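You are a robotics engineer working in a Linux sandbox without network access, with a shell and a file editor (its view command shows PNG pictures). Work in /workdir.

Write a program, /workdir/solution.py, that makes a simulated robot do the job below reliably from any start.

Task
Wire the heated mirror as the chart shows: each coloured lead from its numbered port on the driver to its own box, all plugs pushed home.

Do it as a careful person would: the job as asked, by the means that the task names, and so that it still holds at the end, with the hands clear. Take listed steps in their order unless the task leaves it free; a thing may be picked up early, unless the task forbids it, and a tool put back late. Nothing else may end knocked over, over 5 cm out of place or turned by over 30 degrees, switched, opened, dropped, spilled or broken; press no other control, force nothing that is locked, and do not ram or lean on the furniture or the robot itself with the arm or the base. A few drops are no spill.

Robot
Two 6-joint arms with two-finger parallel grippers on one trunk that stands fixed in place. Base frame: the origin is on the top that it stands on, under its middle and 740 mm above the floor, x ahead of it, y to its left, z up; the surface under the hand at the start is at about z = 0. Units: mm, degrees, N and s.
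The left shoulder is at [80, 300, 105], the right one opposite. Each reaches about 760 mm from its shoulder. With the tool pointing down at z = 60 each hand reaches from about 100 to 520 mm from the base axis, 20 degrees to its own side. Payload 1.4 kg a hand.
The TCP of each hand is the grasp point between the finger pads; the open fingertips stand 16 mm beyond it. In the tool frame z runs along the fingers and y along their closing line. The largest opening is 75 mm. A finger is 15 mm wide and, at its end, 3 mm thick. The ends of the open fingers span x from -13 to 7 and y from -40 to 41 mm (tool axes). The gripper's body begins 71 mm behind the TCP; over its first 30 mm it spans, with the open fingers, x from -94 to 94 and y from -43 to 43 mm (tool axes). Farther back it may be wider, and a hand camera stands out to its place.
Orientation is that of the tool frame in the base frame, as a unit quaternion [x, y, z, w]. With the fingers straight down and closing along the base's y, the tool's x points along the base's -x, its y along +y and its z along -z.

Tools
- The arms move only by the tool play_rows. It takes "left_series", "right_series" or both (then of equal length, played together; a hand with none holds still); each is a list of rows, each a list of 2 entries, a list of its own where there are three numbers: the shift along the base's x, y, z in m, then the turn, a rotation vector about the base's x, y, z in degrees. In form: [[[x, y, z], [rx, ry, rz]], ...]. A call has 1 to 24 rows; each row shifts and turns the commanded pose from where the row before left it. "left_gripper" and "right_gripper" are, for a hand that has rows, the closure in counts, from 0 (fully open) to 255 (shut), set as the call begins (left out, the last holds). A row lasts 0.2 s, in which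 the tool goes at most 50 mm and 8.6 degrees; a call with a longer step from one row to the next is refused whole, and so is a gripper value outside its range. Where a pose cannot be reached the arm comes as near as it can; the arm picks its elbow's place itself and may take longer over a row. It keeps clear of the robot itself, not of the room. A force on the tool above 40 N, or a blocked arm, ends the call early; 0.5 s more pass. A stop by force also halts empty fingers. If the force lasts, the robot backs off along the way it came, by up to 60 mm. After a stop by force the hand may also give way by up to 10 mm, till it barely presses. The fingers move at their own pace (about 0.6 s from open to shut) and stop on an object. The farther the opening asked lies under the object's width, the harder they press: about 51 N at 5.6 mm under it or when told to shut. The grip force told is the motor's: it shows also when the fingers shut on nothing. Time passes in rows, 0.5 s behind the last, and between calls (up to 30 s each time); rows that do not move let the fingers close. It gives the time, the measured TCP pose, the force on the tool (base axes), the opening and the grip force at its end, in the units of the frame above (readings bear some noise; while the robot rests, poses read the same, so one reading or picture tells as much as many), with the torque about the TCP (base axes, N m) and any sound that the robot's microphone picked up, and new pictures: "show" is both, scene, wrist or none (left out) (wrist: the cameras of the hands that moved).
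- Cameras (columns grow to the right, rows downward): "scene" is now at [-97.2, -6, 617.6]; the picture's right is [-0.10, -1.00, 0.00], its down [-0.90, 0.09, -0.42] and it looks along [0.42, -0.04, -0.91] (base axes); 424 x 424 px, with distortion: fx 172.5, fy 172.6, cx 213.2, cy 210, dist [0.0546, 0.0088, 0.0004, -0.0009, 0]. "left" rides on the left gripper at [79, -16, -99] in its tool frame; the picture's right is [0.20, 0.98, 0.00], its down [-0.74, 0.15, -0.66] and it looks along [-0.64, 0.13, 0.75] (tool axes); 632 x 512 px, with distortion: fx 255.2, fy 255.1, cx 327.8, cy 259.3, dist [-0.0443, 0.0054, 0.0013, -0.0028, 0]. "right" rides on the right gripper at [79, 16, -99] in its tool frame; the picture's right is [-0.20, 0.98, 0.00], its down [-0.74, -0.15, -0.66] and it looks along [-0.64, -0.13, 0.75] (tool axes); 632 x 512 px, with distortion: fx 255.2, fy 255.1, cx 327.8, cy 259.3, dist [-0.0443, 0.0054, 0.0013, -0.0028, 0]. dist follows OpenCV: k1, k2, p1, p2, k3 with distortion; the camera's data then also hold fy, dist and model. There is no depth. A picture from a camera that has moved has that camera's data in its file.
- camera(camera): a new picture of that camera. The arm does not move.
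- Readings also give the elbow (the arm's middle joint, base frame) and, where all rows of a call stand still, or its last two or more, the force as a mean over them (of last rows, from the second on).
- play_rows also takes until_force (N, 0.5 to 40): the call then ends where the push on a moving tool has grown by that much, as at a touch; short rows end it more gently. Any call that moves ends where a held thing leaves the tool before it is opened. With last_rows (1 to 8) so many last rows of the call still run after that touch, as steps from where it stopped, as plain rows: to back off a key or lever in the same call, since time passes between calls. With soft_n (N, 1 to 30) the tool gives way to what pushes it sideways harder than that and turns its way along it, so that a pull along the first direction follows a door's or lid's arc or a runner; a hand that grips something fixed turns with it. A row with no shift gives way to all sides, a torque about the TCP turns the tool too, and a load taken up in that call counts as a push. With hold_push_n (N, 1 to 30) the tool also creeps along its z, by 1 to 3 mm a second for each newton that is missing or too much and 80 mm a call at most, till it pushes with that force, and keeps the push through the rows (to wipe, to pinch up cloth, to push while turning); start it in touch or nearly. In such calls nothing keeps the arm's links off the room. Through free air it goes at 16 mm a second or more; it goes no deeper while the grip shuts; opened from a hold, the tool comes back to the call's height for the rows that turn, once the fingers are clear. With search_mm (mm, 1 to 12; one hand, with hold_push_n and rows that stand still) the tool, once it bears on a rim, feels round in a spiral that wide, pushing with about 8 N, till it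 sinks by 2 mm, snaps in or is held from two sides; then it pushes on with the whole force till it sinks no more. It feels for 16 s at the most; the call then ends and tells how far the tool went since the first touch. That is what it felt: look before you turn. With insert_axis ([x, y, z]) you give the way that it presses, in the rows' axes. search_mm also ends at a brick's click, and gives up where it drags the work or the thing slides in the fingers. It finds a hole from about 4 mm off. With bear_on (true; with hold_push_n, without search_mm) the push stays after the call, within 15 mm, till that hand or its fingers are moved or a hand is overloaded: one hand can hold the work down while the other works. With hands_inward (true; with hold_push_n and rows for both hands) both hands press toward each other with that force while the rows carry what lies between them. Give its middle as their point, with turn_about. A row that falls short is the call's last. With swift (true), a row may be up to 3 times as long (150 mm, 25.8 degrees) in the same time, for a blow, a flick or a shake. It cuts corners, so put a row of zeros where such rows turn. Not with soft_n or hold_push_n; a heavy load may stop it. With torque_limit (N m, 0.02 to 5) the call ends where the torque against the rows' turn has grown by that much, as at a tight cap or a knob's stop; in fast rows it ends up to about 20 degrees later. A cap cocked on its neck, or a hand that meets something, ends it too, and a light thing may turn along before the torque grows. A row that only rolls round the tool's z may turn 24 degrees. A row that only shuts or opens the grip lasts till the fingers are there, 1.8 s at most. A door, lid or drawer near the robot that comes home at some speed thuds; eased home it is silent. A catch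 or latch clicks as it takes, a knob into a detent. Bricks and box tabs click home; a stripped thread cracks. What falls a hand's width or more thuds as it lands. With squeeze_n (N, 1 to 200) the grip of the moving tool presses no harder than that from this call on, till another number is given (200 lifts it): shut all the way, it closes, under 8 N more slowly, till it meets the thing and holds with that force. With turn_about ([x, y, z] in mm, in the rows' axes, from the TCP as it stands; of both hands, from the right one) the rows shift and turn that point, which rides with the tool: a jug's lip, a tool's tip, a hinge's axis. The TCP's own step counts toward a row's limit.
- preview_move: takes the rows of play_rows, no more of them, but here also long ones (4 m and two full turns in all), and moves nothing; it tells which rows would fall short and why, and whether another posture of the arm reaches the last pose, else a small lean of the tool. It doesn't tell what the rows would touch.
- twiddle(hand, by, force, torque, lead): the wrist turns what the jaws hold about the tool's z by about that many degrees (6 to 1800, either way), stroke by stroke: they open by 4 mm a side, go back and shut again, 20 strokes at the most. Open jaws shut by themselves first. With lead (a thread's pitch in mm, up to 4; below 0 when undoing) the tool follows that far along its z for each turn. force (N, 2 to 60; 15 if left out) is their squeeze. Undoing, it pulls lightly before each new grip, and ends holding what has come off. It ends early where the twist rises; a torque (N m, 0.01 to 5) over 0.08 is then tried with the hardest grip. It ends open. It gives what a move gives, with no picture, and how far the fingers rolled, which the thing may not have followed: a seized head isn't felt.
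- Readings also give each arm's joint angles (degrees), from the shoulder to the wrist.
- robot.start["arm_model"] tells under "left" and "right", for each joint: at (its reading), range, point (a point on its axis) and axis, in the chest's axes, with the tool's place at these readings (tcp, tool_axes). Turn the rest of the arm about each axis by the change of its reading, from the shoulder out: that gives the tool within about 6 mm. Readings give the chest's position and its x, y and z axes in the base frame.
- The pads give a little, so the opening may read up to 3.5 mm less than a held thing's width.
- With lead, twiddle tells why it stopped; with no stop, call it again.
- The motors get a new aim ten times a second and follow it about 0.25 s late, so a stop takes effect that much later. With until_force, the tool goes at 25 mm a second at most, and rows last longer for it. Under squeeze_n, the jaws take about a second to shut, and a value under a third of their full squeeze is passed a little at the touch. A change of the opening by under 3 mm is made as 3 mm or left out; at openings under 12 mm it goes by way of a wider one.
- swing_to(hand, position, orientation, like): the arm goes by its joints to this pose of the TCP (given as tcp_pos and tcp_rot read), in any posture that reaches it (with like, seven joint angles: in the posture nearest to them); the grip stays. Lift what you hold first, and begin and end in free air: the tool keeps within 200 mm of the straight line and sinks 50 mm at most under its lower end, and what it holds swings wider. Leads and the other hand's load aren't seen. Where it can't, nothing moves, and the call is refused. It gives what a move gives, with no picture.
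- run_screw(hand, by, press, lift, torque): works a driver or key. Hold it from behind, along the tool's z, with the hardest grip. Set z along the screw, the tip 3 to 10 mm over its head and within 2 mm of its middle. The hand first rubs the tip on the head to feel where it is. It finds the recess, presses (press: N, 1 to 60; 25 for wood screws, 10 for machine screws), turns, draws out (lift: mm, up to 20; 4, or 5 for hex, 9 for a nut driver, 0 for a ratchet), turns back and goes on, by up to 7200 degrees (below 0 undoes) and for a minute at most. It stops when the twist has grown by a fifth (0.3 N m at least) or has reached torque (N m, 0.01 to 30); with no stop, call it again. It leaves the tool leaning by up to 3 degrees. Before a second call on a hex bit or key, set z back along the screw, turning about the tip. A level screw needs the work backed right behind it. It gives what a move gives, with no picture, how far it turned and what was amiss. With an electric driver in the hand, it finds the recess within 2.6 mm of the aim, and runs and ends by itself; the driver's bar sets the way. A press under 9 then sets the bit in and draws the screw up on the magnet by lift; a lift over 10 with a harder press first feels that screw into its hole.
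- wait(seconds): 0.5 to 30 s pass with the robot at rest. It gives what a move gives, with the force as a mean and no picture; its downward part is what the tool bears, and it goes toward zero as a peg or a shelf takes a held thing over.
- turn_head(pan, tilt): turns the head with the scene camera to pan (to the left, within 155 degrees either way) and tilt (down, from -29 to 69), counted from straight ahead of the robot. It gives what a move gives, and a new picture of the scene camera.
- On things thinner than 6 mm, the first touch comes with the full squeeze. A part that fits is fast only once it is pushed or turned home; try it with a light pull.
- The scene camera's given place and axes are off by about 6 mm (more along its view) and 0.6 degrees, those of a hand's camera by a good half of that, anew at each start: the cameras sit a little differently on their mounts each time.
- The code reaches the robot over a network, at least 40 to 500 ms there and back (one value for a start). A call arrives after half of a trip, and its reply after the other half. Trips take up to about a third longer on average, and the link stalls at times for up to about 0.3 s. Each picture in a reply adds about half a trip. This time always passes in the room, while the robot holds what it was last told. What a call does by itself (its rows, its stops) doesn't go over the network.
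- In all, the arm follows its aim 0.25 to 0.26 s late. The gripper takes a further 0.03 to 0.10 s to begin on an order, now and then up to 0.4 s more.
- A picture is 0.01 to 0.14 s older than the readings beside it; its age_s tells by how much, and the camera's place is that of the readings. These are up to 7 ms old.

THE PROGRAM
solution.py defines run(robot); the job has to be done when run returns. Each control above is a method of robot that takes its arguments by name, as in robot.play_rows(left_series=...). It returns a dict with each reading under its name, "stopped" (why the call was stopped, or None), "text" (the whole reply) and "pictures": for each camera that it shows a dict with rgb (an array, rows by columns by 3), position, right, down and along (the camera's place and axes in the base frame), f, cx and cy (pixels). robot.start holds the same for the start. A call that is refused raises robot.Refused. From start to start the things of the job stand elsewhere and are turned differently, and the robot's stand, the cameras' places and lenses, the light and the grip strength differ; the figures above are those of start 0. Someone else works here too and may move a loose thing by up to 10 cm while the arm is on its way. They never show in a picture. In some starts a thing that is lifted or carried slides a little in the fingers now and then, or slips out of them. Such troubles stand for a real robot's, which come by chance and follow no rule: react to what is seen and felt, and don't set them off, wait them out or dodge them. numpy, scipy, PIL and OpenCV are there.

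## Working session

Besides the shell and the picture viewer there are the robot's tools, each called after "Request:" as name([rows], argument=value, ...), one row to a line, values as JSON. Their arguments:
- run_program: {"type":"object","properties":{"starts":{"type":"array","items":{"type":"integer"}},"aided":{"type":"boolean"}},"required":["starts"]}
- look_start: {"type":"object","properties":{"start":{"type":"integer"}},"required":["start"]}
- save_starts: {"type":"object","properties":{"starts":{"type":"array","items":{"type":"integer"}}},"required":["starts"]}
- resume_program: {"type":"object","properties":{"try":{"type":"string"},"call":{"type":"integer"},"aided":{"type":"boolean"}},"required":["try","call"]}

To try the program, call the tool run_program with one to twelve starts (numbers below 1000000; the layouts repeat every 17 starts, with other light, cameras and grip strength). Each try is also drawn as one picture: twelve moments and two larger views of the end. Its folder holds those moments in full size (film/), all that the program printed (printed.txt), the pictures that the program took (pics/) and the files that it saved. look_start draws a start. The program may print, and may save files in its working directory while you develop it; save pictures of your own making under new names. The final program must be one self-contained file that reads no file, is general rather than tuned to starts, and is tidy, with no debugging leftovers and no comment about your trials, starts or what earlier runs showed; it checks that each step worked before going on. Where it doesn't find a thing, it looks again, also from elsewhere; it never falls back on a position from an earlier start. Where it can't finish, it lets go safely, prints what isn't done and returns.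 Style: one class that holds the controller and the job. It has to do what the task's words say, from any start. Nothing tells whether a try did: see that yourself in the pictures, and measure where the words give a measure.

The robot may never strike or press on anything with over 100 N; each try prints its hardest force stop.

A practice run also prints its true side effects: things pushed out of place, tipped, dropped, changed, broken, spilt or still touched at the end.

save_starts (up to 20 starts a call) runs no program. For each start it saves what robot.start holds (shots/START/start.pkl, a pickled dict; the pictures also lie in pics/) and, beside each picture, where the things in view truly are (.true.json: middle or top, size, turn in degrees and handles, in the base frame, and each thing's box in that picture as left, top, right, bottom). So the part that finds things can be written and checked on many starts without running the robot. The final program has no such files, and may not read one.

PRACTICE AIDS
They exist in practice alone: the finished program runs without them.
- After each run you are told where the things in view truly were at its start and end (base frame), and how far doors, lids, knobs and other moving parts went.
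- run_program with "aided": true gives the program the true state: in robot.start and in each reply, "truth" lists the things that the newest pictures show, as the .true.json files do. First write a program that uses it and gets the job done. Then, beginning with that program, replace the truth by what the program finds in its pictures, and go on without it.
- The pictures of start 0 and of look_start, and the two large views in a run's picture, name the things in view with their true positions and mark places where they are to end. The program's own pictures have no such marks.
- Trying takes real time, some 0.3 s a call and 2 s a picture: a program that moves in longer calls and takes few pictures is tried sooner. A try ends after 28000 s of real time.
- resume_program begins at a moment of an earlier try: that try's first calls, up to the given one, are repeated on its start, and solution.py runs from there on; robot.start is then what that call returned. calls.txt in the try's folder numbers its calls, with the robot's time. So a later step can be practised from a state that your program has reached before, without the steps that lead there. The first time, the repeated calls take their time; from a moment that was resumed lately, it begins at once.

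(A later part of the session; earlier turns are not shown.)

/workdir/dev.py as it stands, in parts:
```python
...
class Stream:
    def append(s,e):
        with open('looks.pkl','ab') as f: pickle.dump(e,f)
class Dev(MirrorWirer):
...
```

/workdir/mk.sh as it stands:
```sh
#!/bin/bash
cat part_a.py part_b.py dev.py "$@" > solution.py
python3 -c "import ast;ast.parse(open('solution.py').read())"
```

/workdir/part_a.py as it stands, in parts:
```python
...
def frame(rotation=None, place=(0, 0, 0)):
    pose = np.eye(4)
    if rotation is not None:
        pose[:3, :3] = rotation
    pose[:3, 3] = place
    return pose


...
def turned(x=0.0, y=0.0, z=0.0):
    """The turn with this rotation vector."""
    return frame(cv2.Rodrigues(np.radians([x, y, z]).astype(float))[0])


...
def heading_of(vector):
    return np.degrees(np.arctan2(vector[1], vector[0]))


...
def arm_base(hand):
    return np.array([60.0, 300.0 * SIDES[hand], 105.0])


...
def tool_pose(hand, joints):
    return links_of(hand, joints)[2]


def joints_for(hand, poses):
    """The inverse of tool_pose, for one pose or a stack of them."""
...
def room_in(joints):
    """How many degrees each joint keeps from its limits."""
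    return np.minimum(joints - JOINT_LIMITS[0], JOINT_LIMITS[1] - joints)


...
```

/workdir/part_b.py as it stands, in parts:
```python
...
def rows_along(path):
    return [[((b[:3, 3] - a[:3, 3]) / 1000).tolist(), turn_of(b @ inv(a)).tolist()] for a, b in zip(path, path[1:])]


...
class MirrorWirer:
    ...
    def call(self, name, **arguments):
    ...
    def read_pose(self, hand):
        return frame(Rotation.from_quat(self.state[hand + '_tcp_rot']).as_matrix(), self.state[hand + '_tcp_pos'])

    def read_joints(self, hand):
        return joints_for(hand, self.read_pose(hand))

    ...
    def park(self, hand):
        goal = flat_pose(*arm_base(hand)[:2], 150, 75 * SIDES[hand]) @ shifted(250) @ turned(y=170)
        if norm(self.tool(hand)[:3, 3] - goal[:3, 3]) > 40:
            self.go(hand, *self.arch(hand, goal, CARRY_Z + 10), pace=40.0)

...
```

```bash
cd /workdir && for s in 6 7 10 16 3 5 12 13; do echo == $s; python3 ev.py 027_start$s | grep -av "LAY [lr][0-3]([-0-9,]*)$\|p14 SEATED$\|p14 p20 SEATED$" | cut -c1-190; done
```

```text
== 6
53 gre>4 @(-78,-52,-97) INS r2/0 p14 FREE p16 FREE p16 SEATED
408 blu>2 @(-66,4,-101) INS l0/0 TEXT SETBACK the arms have no room to push
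447 blu>2 SETBACK the fingers did not close on the blue plug
528 blu>SENSOR @(-82,12,-123) INS l0/30 SETBACK the arms have no room to push
572 blu>SENSOR INS r3/30 SETBACK the free hand cannot hold the mirror TEXT
620 blu>SENSOR SETBACK the fingers did not close on the blue plug
632 blu>SENSOR @(-78,-101,-92) INS r3/30 SETBACK the free hand cannot hold the mirror CRASH ^^^^^^^^^^^^^^^^^^^^^^^^ | RuntimeError: too many setbacks | END 5 real 1467 s cpu 118
== 7
35 yel>1 @(-98,-58,124) INS r0/30 SETBACK the left hand did not arrive
135 yel>LAMPA @(12,149,36) INS l0/0 p14 p20 STOP p26 SEATED
260 gre>LAMPB @(-104,278,114) LAY l1(-80,-45,-120) SETBACK the left arm cannot reach its goal
484 blu>2 @(-51,4,-97) INS l0/-30 p14 p20 STOP p26 SEATED
547 blu>SENSOR @(-9,90,-148) SETBACK the right arm cannot reach its goal
577 blu>SENSOR @(-34,-4,-109) INS r3/0 p14 p20 SEATED INSPECT -0.2 -0.3 -0.2 -0.6 -0.7 -0.9 -1.0 -0.9 SETBACK None END 8 real 1797 s cpu 144
== 10
119 yel>LAMPA @(-81,-218,-123) SETBACK no hand can take the yellow plug where it is
   ... x4
152 yel>LAMPA @(-81,-216,-124) SETBACK no hand can take the yellow plug where it is CRASH ^^^^^^^^^^^^^^^^^^^^^^^^ | RuntimeError: too many setbacks | END 1 real 332 s cpu 36
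== 16
244 gre>LAMPB @(-96,14,-116)
   ... x12
475 red>HEATER @(-67,-45,106) INS l3/10 p14 p20 p26 SEATED
616 blu>SENSOR @(-56,-15,-45) INS r3/0 p14 SEATED INSPECT -0.7 -1.0 -0.7 -0.1 -0.5 0.8 -1.0
673 gre>LAMPB @(-95,15,-113) SETBACK the left arm cannot reach its goal
706 gre>LAMPB @(-10,-154,-40) LOST
   ... x1
718 gre>LAMPB @(-10,-153,-40) INS r0/0 p14 SEATED INSPECT -0.2 -0.6 -1.1 -0.7 0.1 -0.2 0.7 -0.8 SETBACK None END 8 real 2226 s cpu 285
== 3
108 yel>LAMPA @(-20,132,53) INS l1/10 p14 p20 p26 SEATED
384 blu>SENSOR @(-80,-2,-100) INS r1/0 p14 p20 p26 SEATED
499 red>HEATER @(-130,-368,-104) INS r0/-30 p14 SEATED INSPECT -1.1 -0.4 -0.2 -0.9 -0.6 -0.7 -0.1 -1.8 SETBACK None END 8 real 1442 s cpu 108
== 5
304 blu>2 @(-48,106,-129) INS l0/-30 p14 p20 STOP p26 SEATED
376 blu>SENSOR @(-97,12,-114) INS r1/-10 p14 p20 p26 SEATED
   ... x1
549 red>HEATER @(-80,35,100) INS l3/0 p14 p20 SEATED INSPECT -0.9 0.1 -0.9 -0.7 -0.2 0.5 0.0 -1.1 SETBACK None END 8 real 1581 s cpu 124
== 12
539 blu>SENSOR @(-81,-1,-96) INS r1/0 p14 p20 p26 SEATED INSPECT -0.2 0.3 -0.6 -0.4 -0.7 -0.9 0.8 -0.7 SETBACK None END 8 real 1474 s cpu 126
== 13
56 yel>1 @(6,140,80) INS l0/0 p14 p20 p26 SEATED
517 blu>SENSOR @(-82,-15,-91) INS r3/0 p14 SEATED INSPECT -0.4 1.0 -0.8 -0.4 -0.8 -0.1 0.2 -0.6 SETBACK None END 8 real 1517 s cpu 128
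```

```bash
cd /workdir && awk '$1>=39 && $1<=62' runs/027_start4/trace.txt | grep -av " look " | sed -E 's/ +/ /g' | cut -c1-150; echo; awk '$1>=115 && $1<=147' runs/027_start0/trace.txt | grep -av " look \| at \[" | sed -E 's/ +/ /g; s/out of reach, approached as far as the arm can//' | cut -c1-170; grep -a "endings" runs/027_start0/trace.txt | head -1 | cut -c1-150
```

```text
 39 86 ADVANCE green 4
 41 91 seek green calls 2 [ -84.2 -41.7 18.8 -2.2 -134.5] [(237, 134, 20, -43.0, 90)]
 41 91 plan green 4 from [ -84.2 -41.7 -134.5] [0.7 1.8 2.1 2. inf inf inf 2. ] 0 END lean 0
 43 98 plug [ 253.4 127.4 21.1 -0. -15.9 -138.9] [(237, 134, 20, -43.0, 90)]
 43 98 plan green 4 from [ -83. -39.3 -138.8] [inf 1.8 2.1 2. inf inf inf inf] 1 [ -95. 0. -108.]
 46 109 plug [ 251.4 125.2 20.3 0. -1.8 -134.3] [(237, 134, 20, -43.0, 90)]
 46 109 plan green 4 from [ -84.6 -41.7 -134.2] [0.7 1.8 2.1 2. inf inf inf 2. ] 0 END lean 0
 49 120 plug [ 253.1 127.6 21.1 0. -16.4 -138.9] [(237, 134, 20, -43.0, 90)]
 49 120 plan green 4 from [ -83.1 -39.3 -138.8] [inf 1.8 2.1 2. inf inf inf inf] 1 [ -95. 0. -108.]
 49 120 ADVANCE green 4
 51 128 seek green calls 2 [ -84.4 -41.6 19.7 8.1 -132.5] [(237, 134, 20, -43.0, 90)]
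 51 128 plan green 4 from [ -84.4 -41.6 -132.5] [0.7 1.8 2.1 2. inf 1.8 inf 2. ] 0 END lean 0
 53 134 plug [ 253. 126.2 20.8 0. -15.1 -138.3] [(237, 134, 20, -43.0, 90)]
 53 134 plan green 4 from [ -84. -40.2 -138.3] [inf 1.8 2.1 2. inf inf inf inf] 1 [ -95. 0. -108.]
 56 146 plug [ 252.4 124.7 20.1 0. -0.8 -134.2] [(237, 134, 20, -43.0, 90)]
 56 146 plan green 4 from [ -84.6 -41.6 -134.2] [0.7 1.8 2.1 2. inf inf inf 2. ] 0 END lean 0
 59 157 plug [ 254.2 127.3 21.5 0. -15.8 -138.6] [(237, 134, 20, -43.0, 90)]
 59 157 plan green 4 from [ -82.8 -39. -138.7] [inf 1.8 2.1 2. inf inf inf inf] 1 [ -95. 15. -108.]
 59 157 ADVANCE green 4
 61 165 seek green calls 2 [ -84.5 -41.7 19.7 7.7 -132.5] [(237, 134, 20, -43.0, 90)]
 61 165 plan green 4 from [ -84.5 -41.7 -132.5] [0.7 1.8 2.1 2. inf 1.8 inf 2. ] 0 END lean 0

115 212 ADVANCE green 4
119 224 seek green calls 4 [ 10.6 -151.9 20.9 5.6 -67.6] [(268, -178, 19, 9.0, 90)]
119 224 plan green 4 from [ 10.6 -151.9 -67.6] [inf inf inf inf 0.6 3. 3.3 3.5] 4 END lean 10
121 231 plug [ 268.8 -182. 19.2 0. -2.5 -80.9] [(268, -178, 19, 9.0, 90)]
121 231 plan green 4 from [ 9.7 -151.9 -69.2] [2.6 inf inf inf inf 3. 3.3 3.5] 0 END lean -30
125 248 plug [ 269.4 -182.6 18.6 -0. 0.8 -81.2] [(268, -178, 19, 9.0, 90)]
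125 248 plan green 4 from [ 10.4 -152.2 -69.6] [2.6 inf inf inf inf 3. 3.3 3.5] 0 END lean -30
127 252 plug [ 269.1 -181.9 18.6 -0. -0.7 -81.1] [(268, -178, 19, 9.0, 90)]
130 256 took left 0 gap 12.0 calls 3 [-6.2 0. -5.2]
130 256 INSERT green left 0 4 lean -30 mirror [289.7 -31.3 -11.6] [(288, -26, 27, -101.0, 0)]
140 274 SETBACK the right hand did not arrive
147 294 ADVANCE green 4
 34   42  endings 4 [2.6 inf inf inf 0.6 inf 5.1 inf] [-30   0   0   0  10   0 -20   0] calls 21
```

```bash
cd /workdir && F='s/ +/ /g; s/out of reach, approached as far as the arm can//'; awk '$1>=130 && $1<=141' runs/027_start0/trace.txt | sed -E "$F" | cut -c1-130; sed -n '136,141p' runs/027_start0/calls.txt; echo; awk '$1>=408 && $1<=460' runs/027_start6/trace.txt | grep -av " look \| plug \[" | sed -E "$F" | cut -c1-150 | uniq -f2 | tail -22; grep -a "endings" runs/027_start6/trace.txt | tail -2 | cut -c1-150
```

```text
130 256 took left 0 gap 12.0 calls 3 [-6.2 0. -5.2]
130 256 INSERT green left 0 4 lean -30 mirror [289.7 -31.3 -11.6] [(288, -26, 27, -101.0, 0)]
133 261 look l 221 0.84 corr [ 0.9 -2.4 -1.2 0.1 -0.1 0.4] F [-2.9, 3.0, 1.8] gap 12.2
133 261 at [-36.6 -1.3 40.4 -29.6 -0.6 -0.5] true [-36.6 -2.1 41. ] 90 held [-1.1 -0. -0.1 -2.7] 
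135 263 look l 181 0.83 corr [-1. 0.4 0. -0.2 -0.1 0. ] F [-0.3, 0.1, 1.8] gap 12.0
135 263 at [-31.2 -0.2 2.6 -30. -0.4 0.3] true [-31.7 -1.1 3. ] 89 held [-0.7 0.1 -0.3 -3.8] 
137 264 look l 172 0.83 corr [ 0.3 -0.5 0.3 0.1 0. -0.1] F [-4.4, 4.1, 0.3] gap 12.0
137 264 at [-25.8 1.1 -1.2 -29.9 -0.1 0.6] true [-25.8 0. -1. ] 89 held [-0.6 0.2 -0.4 -4.1] 
140 274 SETBACK the right hand did not arrive
136 264.4 s play_rows
137 264.6 s camera
138 265.2 s preview_move
139 271.0 s play_rows
140 274.0 s play_rows
141 279.6 s play_rows

408 601 ADVANCE blue 2
410 606 seek blue calls 2 [ -65.8 3.7 20.4 11.5 -101.3] [(177, 6, 19, -24.0, 87)]
410 606 plan blue 2 from [ -65.8 3.7 -101.3] [0.7 inf inf inf inf 1.8 2.1 2. ] 0 END lean 0
412 610 plan blue 2 from [ -65.7 3.5 -102.7] [0.7 inf inf inf inf 1.8 2.1 2. ] 0 END lean 0
417 619 took left 0 gap 11.9 calls 3 [-6.6 0. -5.3]
417 619 INSERT blue left 0 2 lean 0 mirror [237.7 -9.6 -10.5] [(242, -6, 27, -100.0, 0)]
420 624 at [-40.5 0.2 43. 0.3 -0.8 -0.6] true [-38.7 -0.4 43. ] 89 held [-0. 0.4 0.8 -3.4] 
422 626 at [-36.4 1. 1.9 0.2 -0.1 0. ] true [-34.8 0.3 2. ] 89 held [-0.3 0.8 0.9 -2.8] 
424 628 at [-29.8 1. 0.2 0.4 0.2 0.3] true [-27.7 0.5 0. ] 89 held [ 0.2 0.8 0.6 -3. ] 
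429 639 TEXT ["right hand : row 4 (row 4: the arm would meet the robot's body; short by 4.0 mm and 0.0 degrees)"]
429 639 braced right [-110. -39.2 19.2] tilt 30 calls 5
431 640 at [-19.3 -0.8 1.2 0.2 -0.2 0.3] true [-17.2 -1.7 1. ] 89 held [-0.1 0.8 0.7 -3.6] 
433 642 at [-15.8 -0.8 2.1 0. -0.2 0.3] true [-14.2 -1.1 2. ] 89 held [ 0. 0.8 0.7 -3.8] 
435 643 at [-15.2 -0. 2. 0. -0.3 0.3] true [-13.2 -1. 2. ] 89 held [-0.1 0.9 0.6 -4.3] 
437 645 preview right hand would fall short: (row 1: the arm would meet the robot's body; short by 22.0 mm and 4.0 degrees; no
442 645 SETBACK the arms have no room to push
447 664 ADVANCE blue 2
447 664 plan blue 2 from [56.5 21. 0. ] [1.2 inf inf inf 1.4 5.5 2.5 inf] 0 END lean 0
457 681 SETBACK the fingers did not close on the blue plug
458 686 ADVANCE blue 2
390  570  endings 2 [0.7 inf inf inf 1.4 5.5 2.5 inf] [  0   0   0   0  30 -10  30   0] calls 12
509  751  endings SENSOR [4.  inf inf inf inf inf inf 4.4] [30  0  0  0  0  0  0 30] calls 17
```

```bash
cd /workdir && F='s/ +/ /g; s/out of reach, approached as far as the arm can//'; awk '$1>=528 && $1<=632' runs/027_start6/trace.txt | grep -av " look \| plug \[\| at \[" | sed -E "$F" | cut -c1-140 | uniq -f2 | head -24; echo; awk '$1>=260 && $1<=290 || $1>=547 && $1<=577' runs/027_start7/trace.txt | grep -a "LAY\|SETB\|took\|plan\|CARR" | sed -E "$F" | cut -c1-140;  awk '$1>=673 && $1<=706' runs/027_start16/trace.txt | grep -a "LAY\|SETB\|took\|plan\|CARR" | sed -E "$F" | cut -c1-140
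```

```text
528 789 ADVANCE blue SENSOR
530 794 seek blue calls 2 [ -82.5 12.5 21.3 6.5 -122.7] [(160, 18, 19, -15.0, 90)]
530 794 plan blue SENSOR from [ -82.5 12.5 -122.7] [4. 5.3 5.6 inf inf 5.1 5.5 4.6] 0 END lean 30
532 799 plan blue SENSOR from [ -83. 12.5 -124.2] [4. 5.3 5.6 inf inf 5.1 5.4 4.6] 0 END lean 30
537 808 took left 0 gap 11.9 calls 3 [-5.2 0. -3.6]
537 808 INSERT blue left 0 SENSOR lean 30 mirror [237.6 -9.9 -10.6] [(242, -6, 27, -100.0, 0)]
552 824 braced right [ 14.7 -156.8 13.3] tilt 16 calls 8
562 832 preview right hand would fall short: (row 2: the arm would meet the robot's body; short by 4.0 mm and 1.0 degrees; ano
567 832 SETBACK the arms have no room to push
572 848 ADVANCE blue SENSOR
572 848 plan blue SENSOR from [ -85. -108.2 -90. ] [4.5 inf inf inf inf inf inf 4.4] 7 END lean 30
580 861 took right 7 gap 11.9 calls 3 REGRIP [-5.4 0. -5. ]
580 861 INSERT blue right 7 SENSOR lean 30 mirror [237.4 -10.2 -10.4] [(242, -6, 27, -100.0, 0)]
616 861 SETBACK the free hand cannot hold the mirror
618 872 TEXT ["right hand : row 3 (row 3: the arm would meet the robot's body; short by 5.0 mm and 0.0 degrees)"]
620 878 ADVANCE blue SENSOR
620 878 plan blue SENSOR from [ -85. -108.2 -90. ] [4.5 inf inf inf inf inf inf 4.9] 0 END lean 30
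630 897 SETBACK the fingers did not close on the blue plug
632 904 ADVANCE blue SENSOR

264 528 plan green LAMP B from [-104.3 277.9 114.1] [inf 3. 3.3 3.3 3.5 inf inf inf] 1 [ -80. -45. -120.]
266 534 plan green LAMP B from [-105.3 276.4 114.5] [inf 3. 3.3 3.3 3.5 inf inf inf] 1 [ -80. -45. -120.]
271 542 took left 1 gap 12.2 calls 3 [-4.6 0. -4.5]
272 544 LAY green left 1 [ -80. -45. -120.]
280 558 SETBACK the left arm cannot reach its goal
284 571 plan green LAMP B from [-82. -41.6 -90.9] [2.6 inf inf inf inf 1.7 2. 1.9] 5 [ 10. -150. -60.]
286 576 plan green LAMP B from [-82.3 -43. -90.8] [2.2 inf inf inf inf 1.7 2. 1.9] 5 [ 10. -150. -60.]
552 1080 plan blue SENSOR from [ -8.6 89.9 -147.8] [2.3 2.4 2.8 2.6 inf 1. inf 0.8] 7 END lean 0
554 1085 plan blue SENSOR from [ -6.3 90.2 -148.4] [2.3 2.4 2.9 2.6 inf 1. inf 0.8] 7 END lean 0
556 1090 SETBACK the right arm cannot reach its goal
560 1103 plan blue SENSOR from [ -8.7 90.1 -147.1] [2.3 2.4 2.8 2.6 inf 1. inf 1.5] 5 END lean 0
562 1107 plan blue SENSOR from [ -7.8 89.5 -147.3] [2. 2.4 2.9 2.6 inf 1. inf 1.5] 5 END lean 0
569 1118 took right 5 gap 16.6 calls 5 [-4.8 0. -4.4]
569 1118 LAY blue right 5 [-35. 0. -84.]
675 1369 plan green LAMP B from [ -94.6 15.2 -113.1] [2.2 inf 3.8 inf inf 2.8 inf 3.2] 0 END lean -30
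677 1374 plan green LAMP B from [ -95. 15.5 -113.5] [2.2 3.6 3.8 inf inf 3. inf 3.2] 0 END lean -30
679 1378 SETBACK the left arm cannot reach its goal
683 1391 plan green LAMP B from [ -94.6 15.1 -112.9] [2.9 3.7 3.8 inf inf 2.8 inf 3.2] 5 [ 10. -150. -12.]
687 1408 plan green LAMP B from [ -95.1 15.1 -112.9] [2.9 3.7 3.6 inf inf 2.8 inf 3.2] 5 [ 10. -150. -12.]
698 1421 took right 5 gap 12.2 calls 9 [-6.5 0. -1.4]
698 1421 LAY green right 5 [ 10. -150. -12.]
```

```bash
cd /workdir && cat > e9.py <<'E'

def run(robot):
    s=Dev(robot);s.quiet=True;s.park('left');s.park('right');rng=np.random.default_rng(1);out=[];h='right';B=arm_base(h)
    while len(out)<700:
        kind=rng.choice([0,0,0,1,2]);z=rng.uniform(-20,150)
        if kind==0: a=rng.uniform(-30,100);u=turned(z=a)[:3,0];P=np.array([(*(B+u*r)[:2],z) for r in np.arange(310,119,-10)])
        elif kind==1: y=rng.uniform(-160,120);P=np.array([(x,y,z) for x in np.arange(200,9,-10)])
        else: x=rng.uniform(40,220);P=np.array([(x,y,z) for y in np.arange(40,231,10)])
        t=rng.uniform(0,50);d=rng.uniform(0,2*np.pi);R=turned(t*np.cos(d),t*np.sin(d),0)@turned(z=heading_of(P[10]-B)+rng.uniform(-110,110))@turned(y=180)
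        T=np.array([frame(R[:3,:3],p) for p in P]);q=joints_for(h,T);ok=room_in(q).min(1)>4;n=np.argmin(np.r_[ok,False])
        if n<8: continue
        way=list(tool_pose(h,np.linspace(s.read_joints(h),q[0],5)))
        o=s.call('preview_move',right_series=rows_along(way+list(T[1:n])))
        out.append(dict(kind=kind,T=T[:n],text=o['text']))
    pickle.dump(dict(out=out,left=s.read_pose('left'),start={k:v for k,v in robot.start.items() if k not in('pictures','truth')}),open('probe.pkl','wb'))
E
./mk.sh e9.py
```

```text
(no output)
```

Request:
run_program(starts=[6], aided=true)

```text
start 6: the program ran to its end; ended at 154 s after 702 calls; force stops 0; side effects: none; picture: runs/028_start6/film.png
truly, at the start (base frame, mm): yellow lead middle [338.0, -362.0, 11.0]; yellow plug middle [220.0, -329.0, 15.0], turned -96.0 degrees; yellow plug middle [216.0, -371.0, 15.0], turned -96.0 degrees; blue lead middle [324.0, 448.0, 11.0]; blue plug middle [201.0, 464.0, 15.0], turned -88.0 degrees; blue plug middle [202.0, 422.0, 15.0], turned -88.0 degrees; red lead middle [330.0, -445.0, 11.0]; red plug middle [211.0, -413.0, 15.0], turned -96.0 degrees; red plug middle [207.0, -454.0, 15.0], turned -96.0 degrees; green lead middle [328.0, 364.0, 11.0]; green plug middle [206.0, 380.0, 15.0], turned -88.0 degrees; green plug middle [208.0, 338.0, 15.0], turned -88.0 degrees; cable board middle [304.0, -401.0, 4.0], turned -96.0 degrees; lead board middle [296.0, 405.0, 4.0], turned -88.0 degrees; wiring chart middle [561.0, 399.0, 133.0], turned -88.0 degrees; folded blue t-shirt middle [568.0, -397.0, 31.0], turned 1.0 degrees
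truly, at the end (base frame, mm): yellow lead middle [338.0, -362.0, 11.0]; yellow plug middle [220.0, -329.0, 15.0], turned -96.0 degrees; yellow plug middle [216.0, -371.0, 15.0], turned -96.0 degrees; blue lead middle [324.0, 448.0, 11.0]; blue plug middle [201.0, 464.0, 15.0], turned -88.0 degrees; blue plug middle [202.0, 422.0, 15.0], turned -88.0 degrees; red lead middle [330.0, -445.0, 11.0]; red plug middle [211.0, -413.0, 15.0], turned -96.0 degrees; red plug middle [207.0, -454.0, 15.0], turned -96.0 degrees; green lead middle [328.0, 364.0, 11.0]; green plug middle [206.0, 380.0, 15.0], turned -88.0 degrees; green plug middle [208.0, 338.0, 15.0], turned -88.0 degrees; cable board middle [304.0, -401.0, 4.0], turned -96.0 degrees; lead board middle [296.0, 405.0, 4.0], turned -88.0 degrees
```

```bash
cd /workdir && ls && wc -l part_a.py part_b.py dev.py && cat mk.sh
```

```text
ba.py
ba0.pkl
ba1.pkl
ba2.pkl
bak25_a.py
bak25_b.py
bak26_a.py
bak26_b.py
body.pkl
cam.py
dev.py
devbase.py
dv.py
e1.py
e2.py
e3.py
e4.py
e5.py
e6.py
e7.py
e8.py
e9.py
ev.py
film.py
inhand.pkl
kin.py
mirrors.pkl
mk.sh
old_a.py
old_b.py
p1.py
p2.py
p3.py
part_a.py
part_a_old.py
part_b.py
pics
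poses0.pkl
reg.py
runs
sheet.py
shots
show.py
solution.py
start0
t1.py
t10.py
t11.py
t12.py
t13.py
t14.py
t15.py
t16.py
t17.py
t18.py
t19.py
t2.py
t20.py
t21.py
t22.py
t23.py
t24.py
t25.py
t26.py
t27.py
t28.py
t29.py
t3.py
t30.py
t31.py
t32.py
t33.py
t34.py
t35.py
t36.py
t37.py
t38.py
t39.py
t4.py
t40.py
t41.py
t42.py
t43.py
t44.py
t45.py
t5.py
t6.py
t7.py
t8.py
t9.py
tr.sh
v
views12.pkl
  661 part_a.py
  988 part_b.py
  109 dev.py
 1758 total
#!/bin/bash
cat part_a.py part_b.py dev.py "$@" > solution.py
python3 -c "import ast;ast.parse(open('solution.py').read())"
```

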